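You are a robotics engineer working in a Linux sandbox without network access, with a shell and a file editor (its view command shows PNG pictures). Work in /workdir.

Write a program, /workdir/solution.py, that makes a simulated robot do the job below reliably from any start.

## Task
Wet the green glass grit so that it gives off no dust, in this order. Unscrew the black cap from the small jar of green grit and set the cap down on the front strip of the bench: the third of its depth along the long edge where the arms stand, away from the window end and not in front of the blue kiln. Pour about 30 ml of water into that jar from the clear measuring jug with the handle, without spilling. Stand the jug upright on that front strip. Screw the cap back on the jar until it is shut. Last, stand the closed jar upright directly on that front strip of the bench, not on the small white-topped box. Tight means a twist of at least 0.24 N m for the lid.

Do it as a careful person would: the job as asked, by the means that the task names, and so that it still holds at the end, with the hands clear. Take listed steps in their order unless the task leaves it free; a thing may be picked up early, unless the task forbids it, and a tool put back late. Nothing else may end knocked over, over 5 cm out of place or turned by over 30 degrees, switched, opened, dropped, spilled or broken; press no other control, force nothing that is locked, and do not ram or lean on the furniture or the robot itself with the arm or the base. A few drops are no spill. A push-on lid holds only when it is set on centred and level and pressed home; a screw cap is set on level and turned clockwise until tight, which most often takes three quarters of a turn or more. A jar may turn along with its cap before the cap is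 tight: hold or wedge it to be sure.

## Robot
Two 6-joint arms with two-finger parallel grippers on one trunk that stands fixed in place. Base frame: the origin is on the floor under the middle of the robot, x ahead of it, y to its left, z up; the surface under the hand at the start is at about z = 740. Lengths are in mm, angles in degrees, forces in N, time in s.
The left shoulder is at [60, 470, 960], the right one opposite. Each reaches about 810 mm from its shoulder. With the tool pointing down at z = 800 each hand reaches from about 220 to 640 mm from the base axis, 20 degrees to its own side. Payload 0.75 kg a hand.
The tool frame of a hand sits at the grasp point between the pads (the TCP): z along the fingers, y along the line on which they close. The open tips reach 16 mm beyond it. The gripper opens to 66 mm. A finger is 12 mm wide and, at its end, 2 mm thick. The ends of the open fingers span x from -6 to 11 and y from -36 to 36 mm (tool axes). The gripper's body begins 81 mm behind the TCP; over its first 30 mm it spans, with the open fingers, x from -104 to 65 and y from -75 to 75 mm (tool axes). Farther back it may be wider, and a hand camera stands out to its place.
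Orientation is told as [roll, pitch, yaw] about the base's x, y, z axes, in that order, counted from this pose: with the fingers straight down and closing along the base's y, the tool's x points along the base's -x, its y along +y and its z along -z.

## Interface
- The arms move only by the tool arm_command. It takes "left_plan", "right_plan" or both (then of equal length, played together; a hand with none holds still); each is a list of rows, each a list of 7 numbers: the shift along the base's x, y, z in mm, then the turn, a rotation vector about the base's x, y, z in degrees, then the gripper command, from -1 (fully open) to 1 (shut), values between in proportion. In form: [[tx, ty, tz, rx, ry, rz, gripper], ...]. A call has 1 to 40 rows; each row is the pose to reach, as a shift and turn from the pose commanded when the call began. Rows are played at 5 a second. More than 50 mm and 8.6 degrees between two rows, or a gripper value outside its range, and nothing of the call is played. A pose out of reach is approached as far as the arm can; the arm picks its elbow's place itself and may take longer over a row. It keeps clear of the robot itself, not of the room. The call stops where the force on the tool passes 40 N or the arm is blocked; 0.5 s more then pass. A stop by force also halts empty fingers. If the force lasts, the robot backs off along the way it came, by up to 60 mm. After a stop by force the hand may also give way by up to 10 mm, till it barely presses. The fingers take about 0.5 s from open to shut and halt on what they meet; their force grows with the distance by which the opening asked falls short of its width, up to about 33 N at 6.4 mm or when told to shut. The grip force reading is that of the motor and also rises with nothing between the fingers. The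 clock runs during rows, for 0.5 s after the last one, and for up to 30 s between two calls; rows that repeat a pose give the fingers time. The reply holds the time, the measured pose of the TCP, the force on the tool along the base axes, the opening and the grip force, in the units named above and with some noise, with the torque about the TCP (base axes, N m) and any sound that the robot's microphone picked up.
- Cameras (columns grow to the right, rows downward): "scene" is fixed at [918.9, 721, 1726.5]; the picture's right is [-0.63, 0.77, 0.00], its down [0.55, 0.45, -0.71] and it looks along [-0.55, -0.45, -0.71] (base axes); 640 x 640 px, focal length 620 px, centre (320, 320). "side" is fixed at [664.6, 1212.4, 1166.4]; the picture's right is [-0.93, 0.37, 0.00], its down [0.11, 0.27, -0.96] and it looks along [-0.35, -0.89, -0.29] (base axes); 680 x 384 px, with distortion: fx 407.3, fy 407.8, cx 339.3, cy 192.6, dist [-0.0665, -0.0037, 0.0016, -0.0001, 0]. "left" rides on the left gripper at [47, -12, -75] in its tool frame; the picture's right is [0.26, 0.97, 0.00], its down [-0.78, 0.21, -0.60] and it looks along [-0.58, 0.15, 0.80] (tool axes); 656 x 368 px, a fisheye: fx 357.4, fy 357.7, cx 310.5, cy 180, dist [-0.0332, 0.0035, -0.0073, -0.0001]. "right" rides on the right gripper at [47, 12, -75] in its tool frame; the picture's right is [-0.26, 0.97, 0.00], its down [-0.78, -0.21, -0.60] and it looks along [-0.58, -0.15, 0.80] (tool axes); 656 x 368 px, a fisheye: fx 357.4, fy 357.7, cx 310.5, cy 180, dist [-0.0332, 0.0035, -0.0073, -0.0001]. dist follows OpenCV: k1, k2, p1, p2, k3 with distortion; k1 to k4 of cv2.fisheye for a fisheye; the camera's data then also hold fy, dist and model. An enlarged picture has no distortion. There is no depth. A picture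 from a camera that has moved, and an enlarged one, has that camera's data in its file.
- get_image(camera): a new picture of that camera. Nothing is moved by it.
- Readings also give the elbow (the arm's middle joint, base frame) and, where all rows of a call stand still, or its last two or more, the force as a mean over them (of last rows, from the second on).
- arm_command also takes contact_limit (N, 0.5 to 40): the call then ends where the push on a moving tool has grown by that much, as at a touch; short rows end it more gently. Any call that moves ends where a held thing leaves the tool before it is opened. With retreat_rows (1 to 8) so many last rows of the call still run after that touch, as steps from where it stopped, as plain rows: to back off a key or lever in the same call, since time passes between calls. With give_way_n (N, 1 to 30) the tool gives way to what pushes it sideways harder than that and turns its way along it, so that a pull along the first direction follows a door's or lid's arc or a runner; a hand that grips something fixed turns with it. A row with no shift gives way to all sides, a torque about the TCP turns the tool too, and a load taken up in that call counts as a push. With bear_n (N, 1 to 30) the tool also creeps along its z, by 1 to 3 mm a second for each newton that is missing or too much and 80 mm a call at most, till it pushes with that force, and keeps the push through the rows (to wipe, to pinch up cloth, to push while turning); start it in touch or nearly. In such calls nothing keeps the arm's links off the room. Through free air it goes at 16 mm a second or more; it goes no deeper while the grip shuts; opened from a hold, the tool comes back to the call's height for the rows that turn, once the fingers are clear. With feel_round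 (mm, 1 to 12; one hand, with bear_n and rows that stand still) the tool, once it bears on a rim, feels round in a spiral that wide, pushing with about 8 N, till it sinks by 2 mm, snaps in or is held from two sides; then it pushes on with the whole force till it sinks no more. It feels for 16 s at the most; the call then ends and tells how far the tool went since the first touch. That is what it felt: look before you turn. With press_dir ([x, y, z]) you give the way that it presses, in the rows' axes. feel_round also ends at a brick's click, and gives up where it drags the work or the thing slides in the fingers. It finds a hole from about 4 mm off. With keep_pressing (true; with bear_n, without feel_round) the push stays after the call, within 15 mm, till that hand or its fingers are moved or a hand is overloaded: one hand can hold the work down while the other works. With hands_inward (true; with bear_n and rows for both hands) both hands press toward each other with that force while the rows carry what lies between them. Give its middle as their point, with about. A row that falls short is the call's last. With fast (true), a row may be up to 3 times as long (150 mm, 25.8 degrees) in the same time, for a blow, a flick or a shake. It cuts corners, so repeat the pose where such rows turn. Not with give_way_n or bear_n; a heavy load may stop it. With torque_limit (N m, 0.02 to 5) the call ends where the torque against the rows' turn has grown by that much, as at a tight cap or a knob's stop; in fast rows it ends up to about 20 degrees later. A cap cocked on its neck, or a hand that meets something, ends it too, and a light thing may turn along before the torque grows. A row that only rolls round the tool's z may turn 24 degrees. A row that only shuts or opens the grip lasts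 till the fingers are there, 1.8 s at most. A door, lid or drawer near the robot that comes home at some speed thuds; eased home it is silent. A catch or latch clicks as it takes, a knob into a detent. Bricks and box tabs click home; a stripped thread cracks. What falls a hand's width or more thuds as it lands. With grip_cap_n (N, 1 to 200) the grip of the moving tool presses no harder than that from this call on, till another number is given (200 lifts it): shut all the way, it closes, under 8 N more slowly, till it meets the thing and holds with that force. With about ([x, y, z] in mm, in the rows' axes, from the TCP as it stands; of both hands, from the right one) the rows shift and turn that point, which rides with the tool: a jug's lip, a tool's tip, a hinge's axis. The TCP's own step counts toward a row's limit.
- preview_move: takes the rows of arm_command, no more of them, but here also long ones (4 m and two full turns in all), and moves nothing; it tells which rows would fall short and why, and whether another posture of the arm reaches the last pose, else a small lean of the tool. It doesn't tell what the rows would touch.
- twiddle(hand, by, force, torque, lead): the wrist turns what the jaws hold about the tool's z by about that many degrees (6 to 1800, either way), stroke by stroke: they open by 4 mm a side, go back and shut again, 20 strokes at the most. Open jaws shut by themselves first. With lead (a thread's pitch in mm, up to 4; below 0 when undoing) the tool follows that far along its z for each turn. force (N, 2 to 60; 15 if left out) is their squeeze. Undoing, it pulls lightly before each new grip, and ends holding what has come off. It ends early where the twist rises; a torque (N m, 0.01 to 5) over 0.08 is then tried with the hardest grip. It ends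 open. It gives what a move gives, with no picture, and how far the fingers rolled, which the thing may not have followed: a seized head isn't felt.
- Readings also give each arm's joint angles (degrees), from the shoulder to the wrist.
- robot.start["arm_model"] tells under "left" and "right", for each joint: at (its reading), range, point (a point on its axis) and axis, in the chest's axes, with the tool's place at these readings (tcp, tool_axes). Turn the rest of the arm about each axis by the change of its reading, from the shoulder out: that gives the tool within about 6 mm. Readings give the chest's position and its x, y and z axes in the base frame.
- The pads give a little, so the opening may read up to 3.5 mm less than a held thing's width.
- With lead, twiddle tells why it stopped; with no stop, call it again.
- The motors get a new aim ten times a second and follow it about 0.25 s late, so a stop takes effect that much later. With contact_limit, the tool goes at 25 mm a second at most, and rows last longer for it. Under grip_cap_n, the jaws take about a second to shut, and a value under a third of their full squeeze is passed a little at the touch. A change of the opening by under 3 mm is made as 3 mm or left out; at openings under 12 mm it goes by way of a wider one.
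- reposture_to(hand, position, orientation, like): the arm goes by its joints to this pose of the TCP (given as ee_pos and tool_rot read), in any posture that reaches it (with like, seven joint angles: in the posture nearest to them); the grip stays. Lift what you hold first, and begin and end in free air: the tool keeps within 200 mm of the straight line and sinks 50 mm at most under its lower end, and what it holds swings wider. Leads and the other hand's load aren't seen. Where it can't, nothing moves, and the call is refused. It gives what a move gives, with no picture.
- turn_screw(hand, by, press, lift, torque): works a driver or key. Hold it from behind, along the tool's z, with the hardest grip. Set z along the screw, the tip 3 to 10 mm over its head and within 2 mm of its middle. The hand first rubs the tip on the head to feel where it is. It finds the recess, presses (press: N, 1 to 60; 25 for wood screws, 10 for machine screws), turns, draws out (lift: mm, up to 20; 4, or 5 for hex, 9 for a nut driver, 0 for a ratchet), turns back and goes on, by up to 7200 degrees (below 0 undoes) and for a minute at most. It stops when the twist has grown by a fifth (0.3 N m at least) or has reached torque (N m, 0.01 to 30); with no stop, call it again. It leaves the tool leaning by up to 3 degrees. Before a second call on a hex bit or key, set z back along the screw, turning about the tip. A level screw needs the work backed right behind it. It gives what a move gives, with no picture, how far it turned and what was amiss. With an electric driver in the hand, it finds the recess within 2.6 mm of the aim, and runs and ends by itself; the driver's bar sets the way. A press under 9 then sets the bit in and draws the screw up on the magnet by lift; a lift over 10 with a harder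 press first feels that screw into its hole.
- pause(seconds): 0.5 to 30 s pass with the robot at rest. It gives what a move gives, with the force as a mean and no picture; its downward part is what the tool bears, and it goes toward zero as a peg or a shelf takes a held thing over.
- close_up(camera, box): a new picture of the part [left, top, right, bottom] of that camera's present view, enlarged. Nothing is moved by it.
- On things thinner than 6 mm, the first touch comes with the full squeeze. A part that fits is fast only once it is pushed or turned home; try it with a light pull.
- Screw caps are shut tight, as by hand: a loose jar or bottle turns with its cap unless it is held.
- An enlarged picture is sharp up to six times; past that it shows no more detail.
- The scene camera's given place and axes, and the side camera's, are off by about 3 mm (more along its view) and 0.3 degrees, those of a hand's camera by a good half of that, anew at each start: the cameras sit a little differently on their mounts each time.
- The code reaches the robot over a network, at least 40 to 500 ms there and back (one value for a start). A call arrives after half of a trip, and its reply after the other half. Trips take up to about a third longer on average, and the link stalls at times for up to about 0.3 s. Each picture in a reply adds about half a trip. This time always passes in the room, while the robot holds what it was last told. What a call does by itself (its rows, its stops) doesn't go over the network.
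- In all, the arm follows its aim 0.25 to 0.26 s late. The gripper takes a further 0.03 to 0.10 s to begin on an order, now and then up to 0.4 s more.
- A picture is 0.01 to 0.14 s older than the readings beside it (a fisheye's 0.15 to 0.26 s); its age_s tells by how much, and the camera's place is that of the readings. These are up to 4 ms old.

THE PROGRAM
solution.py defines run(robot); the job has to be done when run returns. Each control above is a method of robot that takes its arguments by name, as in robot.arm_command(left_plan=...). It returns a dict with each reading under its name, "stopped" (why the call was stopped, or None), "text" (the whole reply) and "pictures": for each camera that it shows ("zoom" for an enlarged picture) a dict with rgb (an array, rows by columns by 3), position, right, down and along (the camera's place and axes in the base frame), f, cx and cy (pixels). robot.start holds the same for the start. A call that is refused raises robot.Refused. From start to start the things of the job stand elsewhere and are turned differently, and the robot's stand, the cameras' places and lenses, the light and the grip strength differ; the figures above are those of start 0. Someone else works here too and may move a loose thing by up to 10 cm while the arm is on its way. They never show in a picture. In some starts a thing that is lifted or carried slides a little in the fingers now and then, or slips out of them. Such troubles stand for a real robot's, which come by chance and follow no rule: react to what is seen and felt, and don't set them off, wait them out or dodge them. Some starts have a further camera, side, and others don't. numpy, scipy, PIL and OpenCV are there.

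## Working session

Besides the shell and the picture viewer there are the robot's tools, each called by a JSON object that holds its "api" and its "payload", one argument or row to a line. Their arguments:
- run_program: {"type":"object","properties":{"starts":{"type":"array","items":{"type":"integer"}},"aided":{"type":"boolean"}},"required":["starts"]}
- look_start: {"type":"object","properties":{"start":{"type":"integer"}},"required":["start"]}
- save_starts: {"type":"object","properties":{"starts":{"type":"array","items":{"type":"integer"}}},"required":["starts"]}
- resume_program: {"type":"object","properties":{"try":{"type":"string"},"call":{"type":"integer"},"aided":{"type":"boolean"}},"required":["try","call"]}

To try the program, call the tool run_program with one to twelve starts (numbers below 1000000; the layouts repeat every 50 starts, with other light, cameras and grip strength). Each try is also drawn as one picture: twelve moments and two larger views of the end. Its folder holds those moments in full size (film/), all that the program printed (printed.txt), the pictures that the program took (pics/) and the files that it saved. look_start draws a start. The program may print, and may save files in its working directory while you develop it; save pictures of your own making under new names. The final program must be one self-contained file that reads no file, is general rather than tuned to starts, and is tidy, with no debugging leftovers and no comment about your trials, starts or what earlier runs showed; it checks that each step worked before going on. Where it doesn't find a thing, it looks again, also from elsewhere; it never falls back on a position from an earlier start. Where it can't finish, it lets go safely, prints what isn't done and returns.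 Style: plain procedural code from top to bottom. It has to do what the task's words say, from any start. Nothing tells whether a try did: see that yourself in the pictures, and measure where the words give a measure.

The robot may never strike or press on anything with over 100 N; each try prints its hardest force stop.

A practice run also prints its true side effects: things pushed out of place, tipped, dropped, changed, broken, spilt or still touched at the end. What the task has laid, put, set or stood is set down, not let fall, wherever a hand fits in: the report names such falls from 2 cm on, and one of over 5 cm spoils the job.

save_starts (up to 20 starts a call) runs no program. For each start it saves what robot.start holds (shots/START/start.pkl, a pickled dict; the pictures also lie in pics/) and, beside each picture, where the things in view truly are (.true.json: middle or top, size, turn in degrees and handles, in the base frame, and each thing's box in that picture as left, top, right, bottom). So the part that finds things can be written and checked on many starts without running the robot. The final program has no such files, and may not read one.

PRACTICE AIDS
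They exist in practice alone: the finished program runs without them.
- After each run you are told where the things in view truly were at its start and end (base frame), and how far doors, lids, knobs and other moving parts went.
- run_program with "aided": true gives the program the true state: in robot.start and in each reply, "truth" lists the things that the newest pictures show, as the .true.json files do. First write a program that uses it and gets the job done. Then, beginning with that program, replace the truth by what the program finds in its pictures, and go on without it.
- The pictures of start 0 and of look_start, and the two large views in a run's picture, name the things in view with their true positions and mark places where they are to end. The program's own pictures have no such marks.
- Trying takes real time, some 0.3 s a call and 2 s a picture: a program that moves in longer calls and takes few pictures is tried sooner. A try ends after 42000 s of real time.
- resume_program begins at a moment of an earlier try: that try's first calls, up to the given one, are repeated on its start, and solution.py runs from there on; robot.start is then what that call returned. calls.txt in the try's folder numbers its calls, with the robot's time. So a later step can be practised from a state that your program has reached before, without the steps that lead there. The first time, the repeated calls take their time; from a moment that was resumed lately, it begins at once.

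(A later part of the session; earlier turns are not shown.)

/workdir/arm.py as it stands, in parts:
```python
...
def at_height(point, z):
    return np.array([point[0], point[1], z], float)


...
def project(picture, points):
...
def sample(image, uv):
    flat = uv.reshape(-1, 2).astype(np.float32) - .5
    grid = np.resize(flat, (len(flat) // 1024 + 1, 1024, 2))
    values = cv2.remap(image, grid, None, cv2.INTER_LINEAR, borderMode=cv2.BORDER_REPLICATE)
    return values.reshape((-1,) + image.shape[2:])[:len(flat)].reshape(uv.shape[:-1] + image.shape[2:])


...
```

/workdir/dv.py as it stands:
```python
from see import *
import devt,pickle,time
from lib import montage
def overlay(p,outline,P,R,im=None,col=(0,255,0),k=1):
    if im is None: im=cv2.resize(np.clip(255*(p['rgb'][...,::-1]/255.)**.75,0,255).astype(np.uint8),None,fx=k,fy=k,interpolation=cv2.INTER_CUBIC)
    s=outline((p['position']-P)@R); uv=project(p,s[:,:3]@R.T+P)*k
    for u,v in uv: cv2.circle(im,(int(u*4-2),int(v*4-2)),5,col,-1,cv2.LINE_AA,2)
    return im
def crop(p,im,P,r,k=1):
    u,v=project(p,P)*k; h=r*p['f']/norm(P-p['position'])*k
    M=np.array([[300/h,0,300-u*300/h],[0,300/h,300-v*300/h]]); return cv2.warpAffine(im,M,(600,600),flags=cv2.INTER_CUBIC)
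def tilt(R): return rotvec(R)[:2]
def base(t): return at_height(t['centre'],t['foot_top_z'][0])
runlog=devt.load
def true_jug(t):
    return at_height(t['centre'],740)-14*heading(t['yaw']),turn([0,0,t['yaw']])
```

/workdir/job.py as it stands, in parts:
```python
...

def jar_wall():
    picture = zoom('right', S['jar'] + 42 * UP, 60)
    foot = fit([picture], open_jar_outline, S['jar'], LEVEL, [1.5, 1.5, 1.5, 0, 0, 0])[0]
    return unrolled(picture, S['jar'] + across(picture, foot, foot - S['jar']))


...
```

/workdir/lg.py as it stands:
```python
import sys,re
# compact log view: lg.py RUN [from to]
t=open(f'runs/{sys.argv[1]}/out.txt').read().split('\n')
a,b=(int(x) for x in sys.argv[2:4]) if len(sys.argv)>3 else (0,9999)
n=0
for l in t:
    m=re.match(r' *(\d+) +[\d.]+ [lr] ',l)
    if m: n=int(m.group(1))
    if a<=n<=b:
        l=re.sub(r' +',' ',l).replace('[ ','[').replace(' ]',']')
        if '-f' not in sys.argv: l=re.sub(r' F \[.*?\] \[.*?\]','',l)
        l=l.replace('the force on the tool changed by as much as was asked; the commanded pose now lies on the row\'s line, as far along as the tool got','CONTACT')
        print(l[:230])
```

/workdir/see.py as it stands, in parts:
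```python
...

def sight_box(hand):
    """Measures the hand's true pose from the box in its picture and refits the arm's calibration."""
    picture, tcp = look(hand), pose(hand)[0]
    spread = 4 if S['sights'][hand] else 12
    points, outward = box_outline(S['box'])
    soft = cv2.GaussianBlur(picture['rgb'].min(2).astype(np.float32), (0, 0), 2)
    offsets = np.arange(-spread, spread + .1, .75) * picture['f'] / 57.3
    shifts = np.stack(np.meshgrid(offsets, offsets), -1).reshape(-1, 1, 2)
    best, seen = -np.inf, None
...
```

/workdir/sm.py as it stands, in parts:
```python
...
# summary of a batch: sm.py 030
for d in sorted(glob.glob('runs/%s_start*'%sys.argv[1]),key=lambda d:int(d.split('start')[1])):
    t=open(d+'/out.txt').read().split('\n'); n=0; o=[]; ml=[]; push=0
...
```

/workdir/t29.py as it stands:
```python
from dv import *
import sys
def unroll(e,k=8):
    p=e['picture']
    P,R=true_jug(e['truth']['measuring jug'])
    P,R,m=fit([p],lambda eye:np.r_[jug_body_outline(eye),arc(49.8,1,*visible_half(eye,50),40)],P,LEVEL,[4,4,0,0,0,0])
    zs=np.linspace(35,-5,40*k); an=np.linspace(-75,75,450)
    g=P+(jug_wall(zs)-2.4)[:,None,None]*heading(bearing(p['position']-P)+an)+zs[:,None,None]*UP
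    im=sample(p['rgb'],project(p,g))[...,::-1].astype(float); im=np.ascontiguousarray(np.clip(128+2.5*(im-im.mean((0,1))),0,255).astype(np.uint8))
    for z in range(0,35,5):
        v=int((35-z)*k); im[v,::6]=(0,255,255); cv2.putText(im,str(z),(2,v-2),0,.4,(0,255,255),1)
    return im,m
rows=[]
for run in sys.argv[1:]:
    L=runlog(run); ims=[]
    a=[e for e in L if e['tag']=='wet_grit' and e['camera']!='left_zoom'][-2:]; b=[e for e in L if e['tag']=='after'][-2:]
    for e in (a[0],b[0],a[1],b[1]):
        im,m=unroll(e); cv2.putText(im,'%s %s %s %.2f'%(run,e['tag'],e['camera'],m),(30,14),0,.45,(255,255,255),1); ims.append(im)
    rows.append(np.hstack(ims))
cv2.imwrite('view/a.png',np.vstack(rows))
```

```bash
cd /workdir; awk '/CHECKPOINT picked/{c++} c==1' runs/030_start22/out.txt | grep -vE "^ +left" | sed -E 's/ +/ /g; s/ F \[.*\] \[.*\]//' | cut -c1-200 | head -130
```

```text
CHECKPOINT picked 143 real 2097
 cap [ 1. 0.1 18.9] [-4.1 2. 0. ] 0.82
146 248.3 r reposture<go [ 433.2 -153.7 959.7] q [ 40.5 28.4 68.7 -0.7 84.8 -141.3] o 42.5
 true lid [431, -154, 947, -88, 1]
147 249.9 r move<seat_cap [ 434.2 -149.3 919.2] q [ 40.8 30.8 72.4 -0.5 78.9 -141.6] o 42.5
 true lid [432, -149, 906, -87, 1]
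148 252.1 r move<seat_cap [ 431.8 -149.4 903.8] q [ 41. 30.8 75.6 -0.7 75.1 -141.3] o 42.5
 true lid [430, -149, 891, -87, 0]
 collar [ 433.6 -149.1 808.1] [-0.6 1.1 2. ] 0.55
 gap [ 0.4 1.5 79.3] guess [-1.4 0.4 78.8] 0.56
150 253.6 r move<seat_cap [ 431.4 -149.8 900.4] q [ 41. 30.8 76.3 -0.8 74.3 -141.3] o 42.5
 true lid [429, -150, 888, -87, 0]
 collar [ 433.6 -149. 808.2] [0.1 0. 0.1] 0.57
 gap [-0.3 1.1 76.2] guess [-0.1 1.1 75.9] 0.55
CHECKPOINT over 151 real 2121
152 255.0 r centre<seat_cap [ 432.5 -151.2 900.6] q [ 40.8 30.7 76.3 -0.8 74.3 -141.5] o 42.5
 true lid [431, -151, 888, -87, 0]
153 256.2 r centre<seat_cap [ 431.8 -152. 899.3] q [ 40.8 30.7 76.6 -0.8 74.2 -141.5] o 42.5
 true lid [430, -152, 886, -87, 1]
154 257.4 r centre<seat_cap [ 431.3 -151.8 899.5] q [ 40.9 30.7 76.6 -0.8 74.3 -141.4] o 42.5
155 258.6 r centre<seat_cap [ 430.8 -150.8 901.5] q [ 41. 30.7 76.2 -0.8 74.7 -141.3] o 42.5
 true lid [429, -151, 889, -87, 1]
156 259.8 r centre<seat_cap [ 430.9 -150.7 901.9] q [ 41. 30.7 76.2 -0.8 74.7 -141.3] o 42.5
157 260.9 r centre<seat_cap [ 431.2 -150.2 902.3] q [ 41. 30.6 76.1 -0.8 74.7 -141.3] o 42.5
158 262.9 r seat_cap<shut_jar [ 431.4 -150.2 899.1] q [ 41. 31.2 75.9 -0.7 74.8 -141.3] o 42.5
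 true lid [429, -150, 886, -87, 1]
 collar [ 433.8 -149.1 808.2] [ 0.1 -0.1 -0. ] 0.57
 gap [-0.8 1.1 74.5] guess [-0.4 0.6 74.8] 0.52
160 264.4 r unload<seat_cap [ 431.2 -149.9 899.4] q [ 41. 31.2 75.8 -0.6 74.9 -141.4] o 42.5
161 265.6 r centre<seat_cap [ 431. -152.5 899.9] q [ 40.7 31.1 75.8 -0.5 75.4 -141.6] o 42.5
 true lid [429, -152, 887, -87, 1]
162 266.8 r centre<seat_cap [ 431.6 -152.1 900.6] q [ 40.7 31.1 75.7 -0.6 75.4 -141.6] o 42.5
163 267.9 r centre<seat_cap [ 431.8 -152. 900.9] q [ 40.7 31.1 75.7 -0.6 75.4 -141.6] o 42.5
164 269.1 r centre<seat_cap [ 432.3 -151.6 901.3] q [ 40.8 31.1 75.6 -0.7 75.3 -141.5] o 42.5
165 271.1 r seat_cap<shut_jar [ 433.9 -149.9 898.3] q [ 40.7 31.4 75.5 -0.6 74.6 -141.5] o 42.5
 true lid [432, -150, 885, -87, 1]
 collar [ 433.7 -148.9 808.1] [-0.1 0.2 -0.1] 0.58
 gap [ 1.9 1. 74.1] guess [ 1.8 1.4 73.7] 0.55
167 272.6 r unload<seat_cap [ 434.1 -149.7 898.4] q [ 40.7 31.4 75.5 -0.5 74.6 -141.6] o 42.5
168 273.8 r centre<seat_cap [ 432.6 -151.9 898.8] q [ 40.7 31.4 75.5 -0.6 75.4 -141.6] o 42.5
 true lid [430, -152, 886, -87, 1]
169 275.0 r centre<seat_cap [ 431.3 -152.8 899.5] q [ 40.7 31.4 75.4 -0.6 76. -141.6] o 42.5
 true jar [429, -152, 843, -90, 0]
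170 276.1 r centre<seat_cap [ 432.1 -150.5 903.1] q [ 40.7 31.4 74.7 -0.4 76.2 -141.9] o 42.5
 true lid [430, -151, 890, -87, 1]
171 277.3 r centre<seat_cap [ 432.1 -150.5 903.2] q [ 40.7 31.4 74.8 -0.4 76.2 -141.9] o 42.5
172 278.5 r centre<seat_cap [ 432.6 -150.3 902.1] q [ 40.7 31.3 75. -0.4 75.8 -141.9] o 42.5
173 279.7 r centre<seat_cap [ 432.1 -150.9 900.7] q [ 40.7 31.3 75.3 -0.3 75.5 -141.9] o 42.5
 true lid [430, -151, 888, -87, 1]
174 281.6 r seat_cap<shut_jar [ 432. -151.8 897.9] q [ 40.7 31.6 75.3 -0.5 75.6 -141.8] o 42.5
 true lid [430, -152, 885, -87, 2]
 collar [ 432.8 -149.4 808.5] [-0.8 -0.5 0.5] 0.57
 gap [ 0.5 0. 73.3] guess [-0.3 -1. 73.7] 0.53
176 283.1 r unload<seat_cap [ 432.1 -151.6 897.4] q [ 40.7 31.6 75.4 -0.5 75.4 -141.8] o 42.5
177 284.3 r centre<seat_cap [ 430.1 -152.6 897.5] q [ 40.7 31.6 75.4 -0.4 76.1 -141.8] o 42.5
 true lid [428, -153, 885, -87, 2]
178 285.5 r centre<seat_cap [ 431.7 -152.4 903.6] q [ 40.6 31.6 74.2 -0.4 77.3 -141.9] o 42.5
 true lid [429, -153, 891, -87, 2]
179 286.7 r centre<seat_cap [ 432.2 -152. 903.6] q [ 40.6 31.6 74.3 -0.4 77.1 -141.9] o 42.5
180 287.9 r centre<seat_cap [ 432.2 -151.9 902.5] q [ 40.6 31.6 74.5 -0.4 76.7 -141.9] o 42.5
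 true lid [430, -152, 889, -87, 2]
181 289.1 r centre<seat_cap [ 432.1 -151.9 902.6] q [ 40.6 31.5 74.6 -0.4 76.7 -141.9] o 42.5
182 290.3 r centre<seat_cap [ 432. -151.9 902.6] q [ 40.6 31.5 74.6 -0.4 76.7 -141.9] o 42.5
183 292.3 r seat_cap<shut_jar [ 431.4 -151.9 898.3] q [ 40.7 32. 74.7 -0.5 76.6 -142. ] o 42.5
 true lid [429, -152, 885, -87, 2]
 collar [ 431.7 -150. 808.3] [-1.1 -0.6 -0.2] 0.59
 gap [ 0.8 0.4 73.9] guess [-0.2 -0.2 73.7] 0.52
185 293.8 r unload<seat_cap [ 431.3 -152.4 896.7] q [ 40.7 32. 75. -0.5 76.2 -142.1] o 42.5
186 295.0 r centre<seat_cap [ 430.2 -152.5 899. ] q [ 40.7 32. 74.6 -0.3 77.1 -142.1] o 42.5
187 296.1 r centre<seat_cap [ 430. -153.1 901.3] q [ 40.6 31.9 74.2 -0.3 77.9 -142.2] o 42.5
 true lid [428, -153, 888, -87, 3]
188 297.3 r centre<seat_cap [ 431.3 -152.3 903.4] q [ 40.6 31.9 73.8 -0.3 78. -142.2] o 42.5
 true lid [429, -152, 890, -87, 3]
189 298.5 r centre<seat_cap [ 431.4 -152.2 903.5] q [ 40.6 31.9 73.8 -0.3 77.9 -142.2] o 42.5
190 299.7 r centre<seat_cap [ 430.7 -152.9 900.8] q [ 40.6 31.9 74.3 -0.3 77.4 -142.2] o 42.5
 true lid [428, -153, 888, -87, 3]
191 300.9 r centre<seat_cap [ 430.7 -152.8 901. ] q [ 40.6 31.9 74.3 -0.3 77.4 -142.2] o 42.5
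192 302.8 r seat_cap<shut_jar [ 430.7 -152.3 895.5] q [ 40.7 32.5 74.3 -0.4 77.2 -142.1] o 42.5
 true lid [428, -153, 882, -87, 3]
 collar [ 431.8 -150. 808.3] [ 0.1 0. -0. ] 0.59
 gap [ 0.2 -0.3 71.1] guess [-0. -0.1 71. ] 0.52
194 304.3 r unload<seat_cap [ 430.8 -152.4 894.5] q [ 40.7 32.5 74.5 -0.3 76.9 -142.1] o 42.5
195 305.5 r centre<seat_cap [ 430.2 -153. 899.3] q [ 40.7 32.5 73.6 -0.4 78.4 -142.1] o 42.5
 true lid [428, -153, 886, -87, 3]
196 306.7 r centre<seat_cap [ 430.8 -152.1 903.3] q [ 40.7 32.5 72.8 -0.4 79.1 -142.2] o 42.5
 true lid [428, -152, 890, -86, 3]
197 307.8 r centre<seat_cap [ 431.3 -151.8 902.1] q [ 40.7 32.5 73.1 -0.4 78.7 -142.2] o 42.5
198 309.0 r centre<seat_cap [ 431. -151.6 902.1] q [ 40.8 32.5 73.1 -0.4 78.7 -142.2] o 42.5
199 310.2 r centre<seat_cap [ 430.3 -152.4 901.8] q [ 40.8 32.4 73.2 -0.5 78.9 -142.2] o 42.5
200 311.4 r centre<seat_cap [ 430.3 -152.3 902. ] q [ 40.8 32.4 73.2 -0.5 78.9 -142.2] o 42.5
201 313.4 r seat_cap<shut_jar [ 429.7 -152. 899.8] q [ 40.8 32.7 73.3 -0.3 78.8 -142.2] o 42.5
 true lid [427, -152, 887, -86, 4]
 collar [ 431.7 -150.2 808. ] [-0.1 -0.1 -0.3] 0.59
 gap [-1. 0.7 76. ] guess [-1. -0.1 75.5] 0.5
203 314.9 r unload<seat_cap [ 429.4 -151.7 899.7] q [ 40.7 32.6 73.3 -0.1 78.8 -142.2] o 42.5
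204 316.1 r centre<seat_cap [ 429.6 -152. 899.9] q [ 40.7 32.6 73.3 -0.2 78.8 -142.4] o 42.5
205 317.2 r centre<seat_cap [ 429. -150.6 902.1] q [ 41. 32.6 72.9 -0.4 79.3 -142.3] o 42.5
 true lid [426, -151, 889, -86, 4]
206 318.4 r centre<seat_cap [ 429.2 -150.4 902.5] q [ 41. 32.6 72.8 -0.4 79.3 -142.3] o 42.5
207 320.4 r seat_cap<shut_jar [ 428.8 -150.3 899.9] q [ 41. 33. 72.7 -0.2 79.4 -142.3] o 42.5
 true lid [426, -151, 887, -86, 4]
 collar [ 432. -150. 807.9] [ 0.3 0.1 -0.1] 0.61
 gap [-2.4 2. 76. ] guess [-0.8 0.2 74.6] 0.48
209 321.9 r unload<seat_cap [ 429.2 -150. 899.7] q [ 41. 32.9 72.8 -0.2 79.1 -142.3] o 42.5
210 323.1 r centre<seat_cap [ 428.7 -150.5 900. ] q [ 41. 32.9 72.8 -0.2 79.4 -142.3] o 42.5
211 324.2 r centre<seat_cap [ 429.8 -150.1 903.5] q [ 40.9 32.9 72.1 -0.2 80. -142.4] o 42.5
 true lid [427, -151, 891, -86, 4]
212 326.2 r seat_cap<shut_jar [ 429.5 -150.7 900.1] q [ 40.8 33.3 72.1 -0.2 80. -142.5] o 42.5
 true lid [427, -151, 887, -86, 4]
 collar [ 432.1 -149.8 808. ] [0.1 0.2 0. ] 0.59
 gap [-1.6 1.5 76.3] guess [-0.7 -0.7 74.7] 0.48
214 327.7 r unload<seat_cap [ 429.5 -150.7 899.9] q [ 40.8 33.2 72.3 -0.2 79.7 -142.5] o 42.5
TROUBLE shut_jar the cap does not go over the neck
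215 329.1 r move<shift [ 428.8 -152.1 937.5] q [ 40.7 31.3 68.2 0.1 86. -142.7] o 42.5
 true lid [426, -153, 925, -86, 4]
216 331.7 r move<park_cap [ 444.9 -313.2 936.4] q [ 22.6 14.1 95.5 -0.9 70.9 -147.5] o 42.5
 true lid [443, -314, 923, -99, 1]
217 334.0 r move<set_down [ 445.7 -314. 784.8] q [ 22.3 29.3 104.8 -0.7 46.8 -147.3] o 42.5
 true lid [443, -314, 771, -100, 1]
218 336.6 r move<set_down [ 444.2 -312.8 760.3] q [ 22.6 32.5 104.9 -0.8 43.6 -147.3] o 42.5
 >> ["stopped in row 10 (right hand): the force on the tool changed by as much as was asked; the commanded pose now lies on the row's line, as far along as the tool got"]
 true lid [441, -313, 747, -99, 0]
219 338.0 r fingers<withdraw [ 444.2 -313. 760.4] q [ 22.6 32.5 104.9 -0.9 43.7 -147.3] o 65.7
220 340.2 r move<withdraw [ 443.8 -312.5 830.7] q [ 22.5 24.1 102.8 -0.7 54.9 -147.2] o 65.7
221 342.4 r move<withdraw [ 444.2 -312.2 904.8] q [ 22.5 17.1 97.5 -0.6 67.2 -147.6] o 65.7
222 343.8 l fingers<withdraw [ 433.2 -152.3 846.6] q [ 63.1 58.3 63.6 50.1 -18.6 141.9] o 65.7
223 346.0 l move<withdraw [ 394.2 -106.1 870.5] q [ 64.8 45.4 85.1 39.8 -25.3 153.9] o 65.7
224 346.9 r move<rise [ 447.2 -311.5 938.4] q [ 22.5 15.3 93.5 -0.8 73.1 -147.6] o 65.7
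225 349.5 r reposture<go [ 333.4 -329.2 1041.8] q [ 27.5 -8.6 103.3 -0.7 87.8 -5.6] o 65.7
226 351.3 l move<rise [ 393.7 -102.8 998.9] q [ 64.8 31.3 82.8 79.7 -16.4 111.8] o 65.7
```

```bash
cd /workdir; grep -h "^   cap " runs/030_start*/out.txt; for k in 1 16 17 21; do echo == $k; awk '/CHECKPOINT over/{c++} c>=1' runs/030_start$k/out.txt | grep -A3 -E " seat_cap<" | grep -E "gap|true" | sed -E 's/ +/ /g' | cut -c1-100 | paste - - ; done; python3 lg.py 030_start16 60 100
```

```text
   cap [-0.3  3.1 16.8] [-3.2  0.7  0. ] 0.84
   cap [-0.5  3.2 18.1] [-2.3  0.4  0. ] 0.83
   cap [ 0.4  2.3 19.3] [-3.3  0.7  0. ] 0.87
   cap [ 0.9  0.4 20.7] [-2.7  0.3  0. ] 0.84
   cap [-0.9 -1.  20.6] [-2.  -0.1  0. ] 0.79
   cap [ 0.6  1.1 18.4] [-3.1  1.   0. ] 0.81
   cap [ 1.7  0.1 22.4] [-2.2  0.2  0. ] 0.78
   cap [ 0.7  2.1 18.2] [-3.5  1.1  0. ] 0.82
   cap [ 0.8  0.5 17.7] [-3.4  0.2  0. ] 0.78
   cap [ 1.   0.1 18.9] [-4.1  2.   0. ] 0.82
   cap [-0.6 -0.3 19.3] [-2.3 -0.4  0. ] 0.81
   cap [ 0.5  0.1 17.8] [-2.4 -0.5  0. ] 0.82
   cap [ 0.2 -0.9 21. ] [-3.6  1.3  0. ] 0.82
== 1
 true lid [427, -155, 885, -95, 1]	 true lid [426, -155, 886, -95, 0]
 true lid [427, -154, 883, -95, 0]	 true lid [427, -155, 882, -95, 1]
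 gap [ 0.4 0.6 75.7] guess [ 0.3 0.3 75.5] 0.54	 true lid [427, -152, 886, -95, 2]
 true lid [426, -154, 886, -95, 2]	 true lid [427, -153, 886, -95, 3]
 true lid [429, -157, 885, -103, 4]	 true lid [424, -152, 886, -103, 1]
 true lid [426, -154, 886, -103, 0]	 true lid [426, -154, 880, -103, 1]
== 16
 true lid [379, -101, 885, -96, 1]	 true jar [378, -100, 843, -85, 1] lid [379, -100, 880, -96, 1]
== 17
 true lid [328, -103, 885, -96, 0]	 true jar [326, -103, 843, -90, 1] lid [326, -103, 880, -94, 1]
== 21
 true lid [425, -153, 885, -90, 1]	 true lid [426, -153, 879, -90, 1]
 60 120.4 r move<set_down [399.9 -270. 785.4] q [31.2 25.6 111. 2.2 42.5 -122.1] o 42.7
 left [388.3 -105.6 842.4] [0.4, -0.3, -1.0] 48.5
 true lid [393, -262, 775, -113, 0]
 61 122.9 r move<set_down [397.5 -272.9 760.5] q [31.2 29.3 110.9 1.9 40.2 -121.8] o 42.7
 left [388.3 -105.5 842.4] [1.1, -1.0, -0.7] 48.6
 >> ["stopped in row 8 (right hand): CONTACT"]
 true lid [390, -265, 750, -113, 1]
 62 124.5 r fingers<withdraw [398. -273.2 760.8] q [31.3 29.3 110.9 1.6 40.3 -121.6] o 65.8
 left [388.3 -105.6 842.4] [0.8, -2.0, 0.9] 48.5
 true lid [390, -266, 746, -113, 0]
 63 127.0 r move<withdraw [401.2 -271.7 835.2] q [31.2 19.9 108.2 1.7 52.4 -121.5] o 65.8
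 left [388.3 -105.5 842.4] [0.8, -1.1, -0.2] 48.5
 64 128.6 l fingers<withdraw [388.2 -105.6 842.4] q [67.1 46.9 88.4 29.8 -30.6 158.4] o 65.9
 65 131.2 l move<withdraw [349.4 -58.5 868.6] q [69.4 35.8 105.1 29.1 -35.7 161.3] o 65.9
 examine right cap [394.4 -272.8 740.] [-6.3 -2.6 -0.] 0 0.82
CHECKPOINT open_jar 66 real 205
 67 134.1 r move<rise [403.4 -269.7 938.8] q [31.2 10.7 99.5 2. 70.1 -122.] o 65.8
 68 135.6 r reposture<watch [454.3 -255.3 986.2] q [19.2 18.8 81.6 25.5 83.2 -97.9] o 65.8
 box [6.6 2.3 0.1 0.2 1. 0.4] [24 16 12 21]
 70 138.6 l move<rise [348.3 -55.5 999.5] q [69.4 18.8 102.9 55.9 -22. 131.2] o 65.9
 71 141.8 l reposture<go [331.5 261.9 1050.] q [39.5 -4.5 97.3 -3. 87.6 3.6] o 65.9
 examine left jug [439.5 179.1 741.6] [-3.5 0.1 1.6] 69 0.65
 examine right jar [390. -103. 804.3] [2.5 1.8 -3.7] 0 0.84
 77 146.6 l fingers<gape [332.1 262.3 1051.8] q [39.4 -4.6 97.1 -3.1 87.7 3.2] o 36.0
 78 150.4 l reposture<go [422. 285.7 982.1] q [34.3 -3.4 152.2 11. -54.6 -4.9] o 36.0
 79 153.1 l move<take_jug [432.1 284.8 835.9] q [33.4 38.6 146.4 7.7 -90. 2.8] o 36.0
 80 154.5 l move<take_jug [436. 282.9 842.1] q [33.2 37.7 146. 7.4 -89.7 3.2] o 36.0
 examine right jug [439.1 178.3 741.] [-0.4 -0.8 1.] -65 0.52
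TROUBLE wet_grit the jug was not where it had been seen
 82 157.9 l move<withdraw [379.2 303.9 861.9] q [37.9 35.5 158.1 12.2 -100. 6.3] o 36.0
 83 160.2 r reposture<go [333.7 -328.1 1042.7] q [28.9 -10.4 104.9 1.7 85.7 3.1] o 65.8
 84 162.3 l move<rise [375.7 305.9 996.7] q [37.9 -14.7 161.3 15.7 -54.7 -7.3] o 36.0
 85 166.1 l reposture<go [327.8 330.3 1046.2] q [29.3 -13.3 107.2 -3.2 84.7 2.7] o 36.0
 86 168.4 r reposture<watch [455.3 -254. 984.8] q [19.5 17.4 83.9 25.1 81.6 -97.3] o 65.8
 box [-0.8 0.2 1.7 -0.2 -0.3 0.] [24 21 20 24]
 88 170.6 l fingers<gape [328. 330.7 1047.] q [29.3 -13.2 107. -3.3 84.9 3.] o 65.9
 89 171.9 l reposture<go [327.5 267.7 1060.5] q [39.3 -7.2 98.2 -3.3 87.4 3.] o 65.9
 examine left jug [439.8 178.7 741.4] [0.3 -0.4 1.4] 69 0.64
 examine right jar [389.8 -103.3 804.9] [-0.2 -0.3 -1.1] 0 0.84
 95 177.1 l fingers<gape [327.3 266.1 1061.7] q [39.5 -6.8 97.6 -3.3 88. 3.1] o 36.0
 96 180.9 l reposture<go [422.2 286.3 983.5] q [34.8 -3.4 152.2 12.2 -55. -5.7] o 36.0
 97 183.6 l move<take_jug [432.3 284.2 837.7] q [34.1 38. 146.4 9. -89.4 3.] o 36.0
 98 185.0 l move<take_jug [435.7 282.2 839.8] q [34. 37.9 145.8 8.9 -89.3 3.1] o 36.0
 examine right jug [439.6 175.7 742.8] [-0.1 -3. 2.8] 70 0.57
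100 188.4 l move<take_jug [476.8 267.3 838.] q [31.5 38.4 137.5 6.2 -81.7 1.6] o 36.0
```

```bash
cd /workdir; sed -i "s/b=\[e for e in L if e\['tag'\]=='after'\]\[-2:\]/b=[e for e in L if e['tag'] in('after','stand_jug') and e['camera']!='left_zoom'][-2:]/" t29.py; python3 t29.py 030_start7 030_start14 030_start17 030_start19 030_start22
```

```text
(no output)
```

View /workdir/view/a.png

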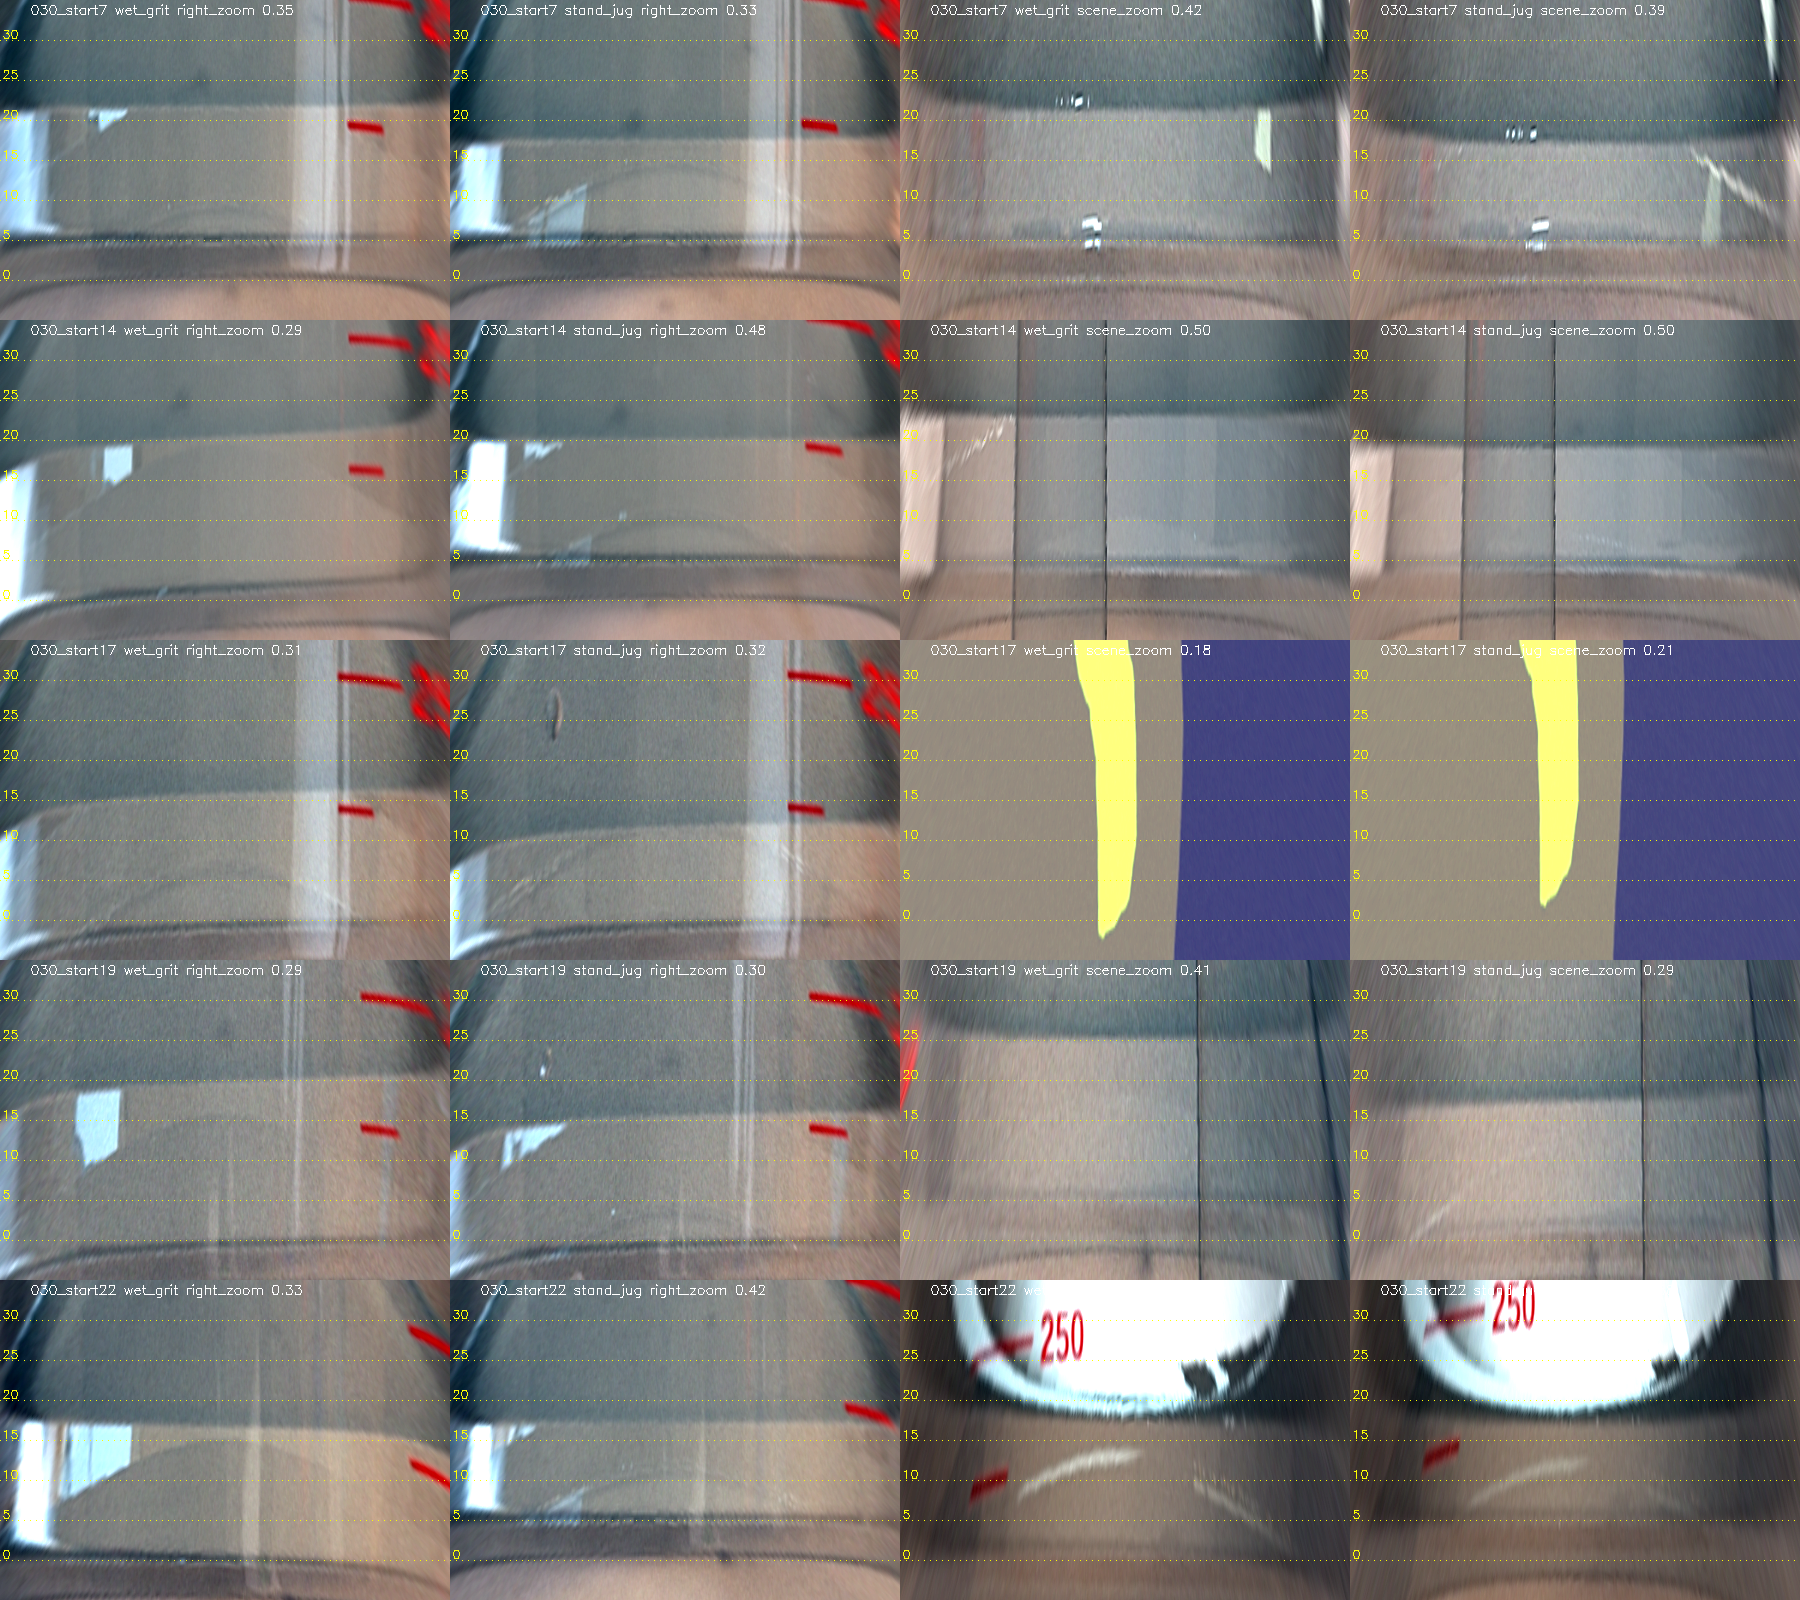

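```bash
cd /workdir; cat > t42.py <<'E'
from dv import *
import sys,glob
ims=[]
for d in sorted(glob.glob('runs/%s_start*'%sys.argv[1]),key=lambda d:int(d.split('start')[1])):
    run=d[5:]; L=runlog(run)
    k=[i for i,e in enumerate(L) if e['tag']=='jar_wall']
    if not k: continue
    E=[e for e in L[k[-1]:] if e['tag']=='sight_box']
    if not E: continue
    e=E[0]; p=e['picture']; box=at_height(e['box'],806)
    g=box+np.stack(np.meshgrid(np.arange(-75,75,.42),np.arange(110,-110,-.42),[0.]),-1)[:,:,0]
    im=sample(p['rgb'],project(p,g))[...,::-1].astype(float); lv=np.percentile(im,75)
    im=np.ascontiguousarray(np.clip(200+2.2*(im-lv),0,255).astype(np.uint8)); cv2.putText(im,run,(4,16),0,.6,(0,255,255),2); ims.append(im)
ims+=[0*ims[0]]*(-len(ims)%5)
cv2.imwrite('view/a.png',np.vstack([np.hstack(ims[k:k+5]) for k in range(0,len(ims),5)]))
E
python3 t42.py 030
```

```text
(no output)
```

View /workdir/view/a.png

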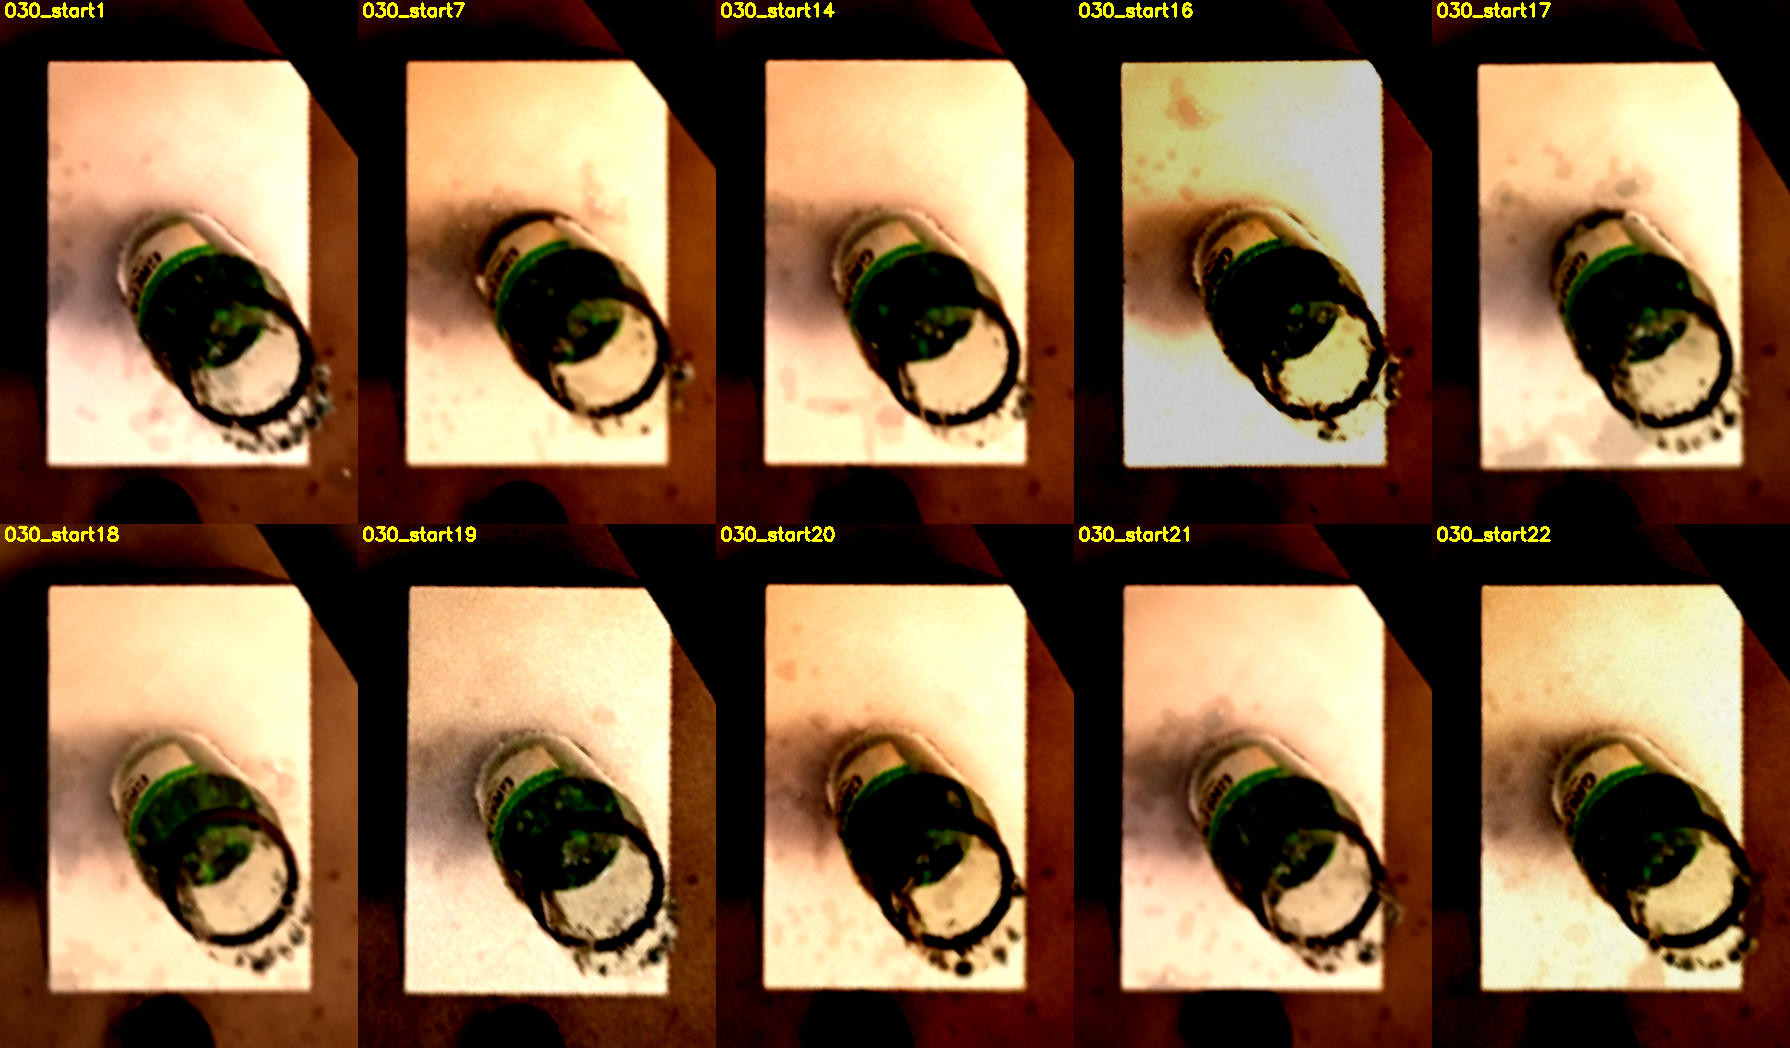

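```bash
cd /workdir; for k in 1 7 14 16 17 18 19 20 21 22; do echo "== $k: $(grep examine runs/030_start$k/out.txt | sed -E 's/ +/ /g; s/\[ /[/g' | awk '{printf "%s/%s:", substr($2,1,1),$3; n=NF; printf "%s  ", $n}')"; done; grep -h "examine" runs/030_start*/out.txt | python3 -c "
import sys,re
for l in sys.stdin:
    v=re.findall(r'\[(.*?)\]',l); d=[float(x) for x in v[1].split()]
    if max(map(abs,d[:2]))>12: print(l.rstrip())
"; python3 lg.py 030_start18 | grep -E "DASH|^ jug|arm miss|frame|dash" | cut -c1-170
```

```text
== 1: l/jug:0.64  l/jug:0.72  l/jar:0.84  l/jar:0.72  r/cap:0.75  r/cap:0.85  l/jug:0.69  r/jar:0.83  r/jug:0.61  l/jug:0.7  l/jar:0.81  l/jar:0.63  r/cap:0.84  l/jar:0.81  l/jar:0.63  r/cap:0.84  r/jar:0.83  
== 7: l/jug:0.5  l/jug:0.63  l/jar:0.84  l/jar:0.71  r/cap:0.82  r/cap:0.85  l/jug:0.63  r/jar:0.83  r/jug:0.63  l/jug:0.59  l/jar:0.81  l/jar:0.65  r/cap:0.85  r/cap:0.85  r/jar:0.84  
== 14: l/jug:0.59  l/jug:0.64  l/jar:0.83  l/jar:0.72  r/cap:0.78  r/cap:0.84  l/jug:0.64  r/jar:0.86  r/jug:0.62  l/jug:0.62  l/jar:0.8  l/jar:0.6  r/cap:0.87  r/cap:0.85  r/jar:0.85  
== 16: l/jug:0.7  l/jug:0.66  l/jar:0.83  l/jar:0.75  r/cap:0.77  r/cap:0.82  l/jug:0.65  r/jar:0.84  r/jug:0.52  l/jug:0.64  r/jar:0.84  r/jug:0.57  l/jug:0.66  l/jar:0.79  l/jar:0.59  r/cap:0.82  r/cap:0.84  r/jar:0.84  
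== 17: l/jug:0.45  l/jug:0.64  l/jar:0.86  l/jar:0.78  r/cap:0.71  r/cap:0.78  l/jug:0.64  r/jar:0.78  r/jug:0.53  l/jug:0.61  l/jar:0.81  l/jar:0.6  r/cap:0.73  r/cap:0.75  r/jar:0.81  
== 18: l/jug:0.7  l/jug:0.63  l/jar:0.83  l/jar:0.75  r/cap:0.79  r/cap:0.86  l/jug:0.65  r/jar:0.84  r/jug:0.64  l/jug:0.64  l/jar:0.79  l/jar:0.64  r/cap:0.84  r/cap:0.83  r/jar:0.82  
== 19: l/jug:0.51  l/jug:0.56  l/jar:0.76  l/jar:0.54  r/cap:0.68  r/cap:0.78  l/jug:0.51  r/jar:0.76  r/jug:0.5  l/jug:0.51  l/jar:0.69  l/jar:0.47  r/cap:0.74  r/jar:0.77  
== 20: l/jug:0.64  l/jug:0.62  l/jar:0.81  l/jar:0.71  r/cap:0.75  r/cap:0.82  l/jug:0.6  l/jug:0.63  r/jar:0.82  r/jug:0.63  l/jug:0.6  l/jar:0.77  l/jar:0.59  r/cap:0.84  r/jar:0.82  
== 21: l/jug:0.5  l/jug:0.68  l/jar:0.84  l/jar:0.73  r/cap:0.72  r/cap:0.71  r/cap:0.76  l/jug:0.69  r/jar:0.78  r/jug:0.49  l/jug:0.65  l/jar:0.72  l/jar:0.6  r/cap:0.78  r/jar:0.77  
== 22: l/jug:0.56  l/jug:0.63  l/jar:0.8  l/jar:0.64  r/cap:0.79  r/cap:0.82  l/jug:0.63  r/jar:0.8  r/jug:0.58  l/jug:0.58  l/jar:0.75  l/jar:0.55  r/cap:0.79  l/jar:0.77  l/jar:0.59  r/cap:0.8  l/jar:0.76  l/jar:0.58  r/cap:0.8  r/jar:0.82  
   examine left jug [476.1 242.7 743.3] [-13.5   8.3   3.3] 67 0.72
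 frame [2.3 0.5 -2.2] [0.9 -1. -0.1] 0.77
 frame [-1.1 3.1 1.1] [-0. 0.3 1.6] 0.66
 jug [-1.3 -0.9 4.7] [-1.2 0.4 -0.5] 0.44 [0.36, 0.52]
 arm miss [-0.1 -0.2 0.3 -0.9 0.1 0.5]
 arm miss [-0.1 -0.2 0.2 0. 0.1 -0.2]
 frame [-0.9 1.5 1.4] [-0.3 0.2 1.6] 0.66
 jug [1.8 2.4 0.2] [0.6 -0.9 1.2] 0.55 [0.55]
 98 212.6 l dash<pour [475.5 -37. 995.6] q [61.1 34.6 84. 69.3 -37. -108.8] o 6.2
 DASH tilt 63.0 now [-0.3 -1. 1.5 56.1] level 2.4 ml 0.0
 frame [-1.2 2.3 1.1] [-0.4 0.1 1.5] 0.66
 jug [0.4 2. 1.7] [-0.5 -1.1 3.1] 0.54 [0.54]
101 219.5 l dash<pour [473.2 -44.8 1004.5] q [61.1 34.6 83.9 64.3 -36.6 -108.2] o 6.2
 DASH tilt 66.23 now [0.1 -2.2 3.4 59.] level 2.4 ml 0.0
 frame [-1.3 2.6 1.1] [-0.3 0.1 1.6] 0.66
 jug [-0.9 -0.7 -0.7] [-0. -0.6 0.9] 0.53 [0.53]
104 226.7 l dash<pour [470.8 -51.7 1011.7] q [61.1 34.6 83.9 59.5 -36.2 -108.4] o 5.7
 DASH tilt 69.46 now [1.3 -0.7 2.8 62.8] level 2.4 ml 0.0
 frame [-1.5 2.8 1.5] [-0.4 0.2 2.] 0.66
 jug [-4.6 1.7 -1.6] [-0.5 -0.9 -1.1] 0.52 [0.52]
 frame [3. 1. -2.6] [1.1 -0.9 0.1] 0.77
 frame [-1.8 4.1 1.] [-0.3 0.2 1.7] 0.66
 jug [-4. 1.5 -1.1] [-0.9 -1.9 -1.3] 0.41 [0.29, 0.53]
 arm miss [0.1 0.2 -0.6 1.4 0.2 -1.6]
 arm miss [0. -0.1 0.3 -0.6 -0. 0.6]
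 arm miss [-0.1 -0.2 0.4 -0.3 0.2 0.4]
 arm miss [-0.1 -0.2 -0.1 -0. 0.2 -0.1]
 frame [-1.9 4.7 0.9] [-0.2 0.2 1.7] 0.65
 jug [0.2 2.9 0.7] [0.9 0.9 1.8] 0.54 [0.54]
118 257.9 l dash<pour [475.5 -45.1 1004.5] q [61.6 35.3 81.7 70.2 -37.3 -113.8] o 5.7
 DASH tilt 66.46 now [0.3 -0.9 2.6 59.4] level 2.4 ml 0.0
 frame [-1.2 2.6 1.8] [-0.3 0.3 2.2] 0.65
 jug [-0.9 -1.5 -0.9] [-0.2 0. 0.5] 0.52 [0.52]
121 264.8 l dash<pour [472.4 -53.7 1012.9] q [61.6 35.2 81.6 65.1 -36.4 -113.5] o 5.7
 DASH tilt 69.7 now [0.2 -1.5 3.7 62.8] level 2.4 ml 0.0
 frame [-1.4 3. 0.9] [-0.3 0.1 1.4] 0.66
 jug [-1.4 -0. 0.7] [0.6 1. 0.5] 0.5 [0.5]
124 271.9 l dash<pour [470. -60.3 1018.1] q [61.6 35.2 81.5 61.5 -35.6 -113.6] o 5.7
 DASH tilt 72.93 now [0.3 -1.5 3.5 65.6] level 5.6 ml 2.7
 frame [-1.2 2.5 1.5] [-0.3 0.2 1.9] 0.63
 jug [-1.3 -0.3 -0.4] [0.5 0.5 0.3] 0.5 [0.5]
127 279.0 l dash<pour [466.1 -67.5 1021.8] q [61.6 35.2 81.6 57.3 -34.4 -113.6] o 5.7
 DASH tilt 75.87 now [-0.9 0. 1.6 68.8] level 17.8 ml 15.6
 frame [0.3 -2. 1.7] [-0.5 0. 1.4] 0.59
 jug [-1.7 0.8 0.3] [0.8 0.8 0.8] 0.51 [0.51]
130 285.8 l dash<pour [464.9 -69.9 1024.5] q [61.6 35.2 81.6 55.5 -34.3 -113.7] o 5.7
 DASH tilt 77.21 now [0.3 0.8 1.6 70.4] level 27.0 ml 29.6
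```

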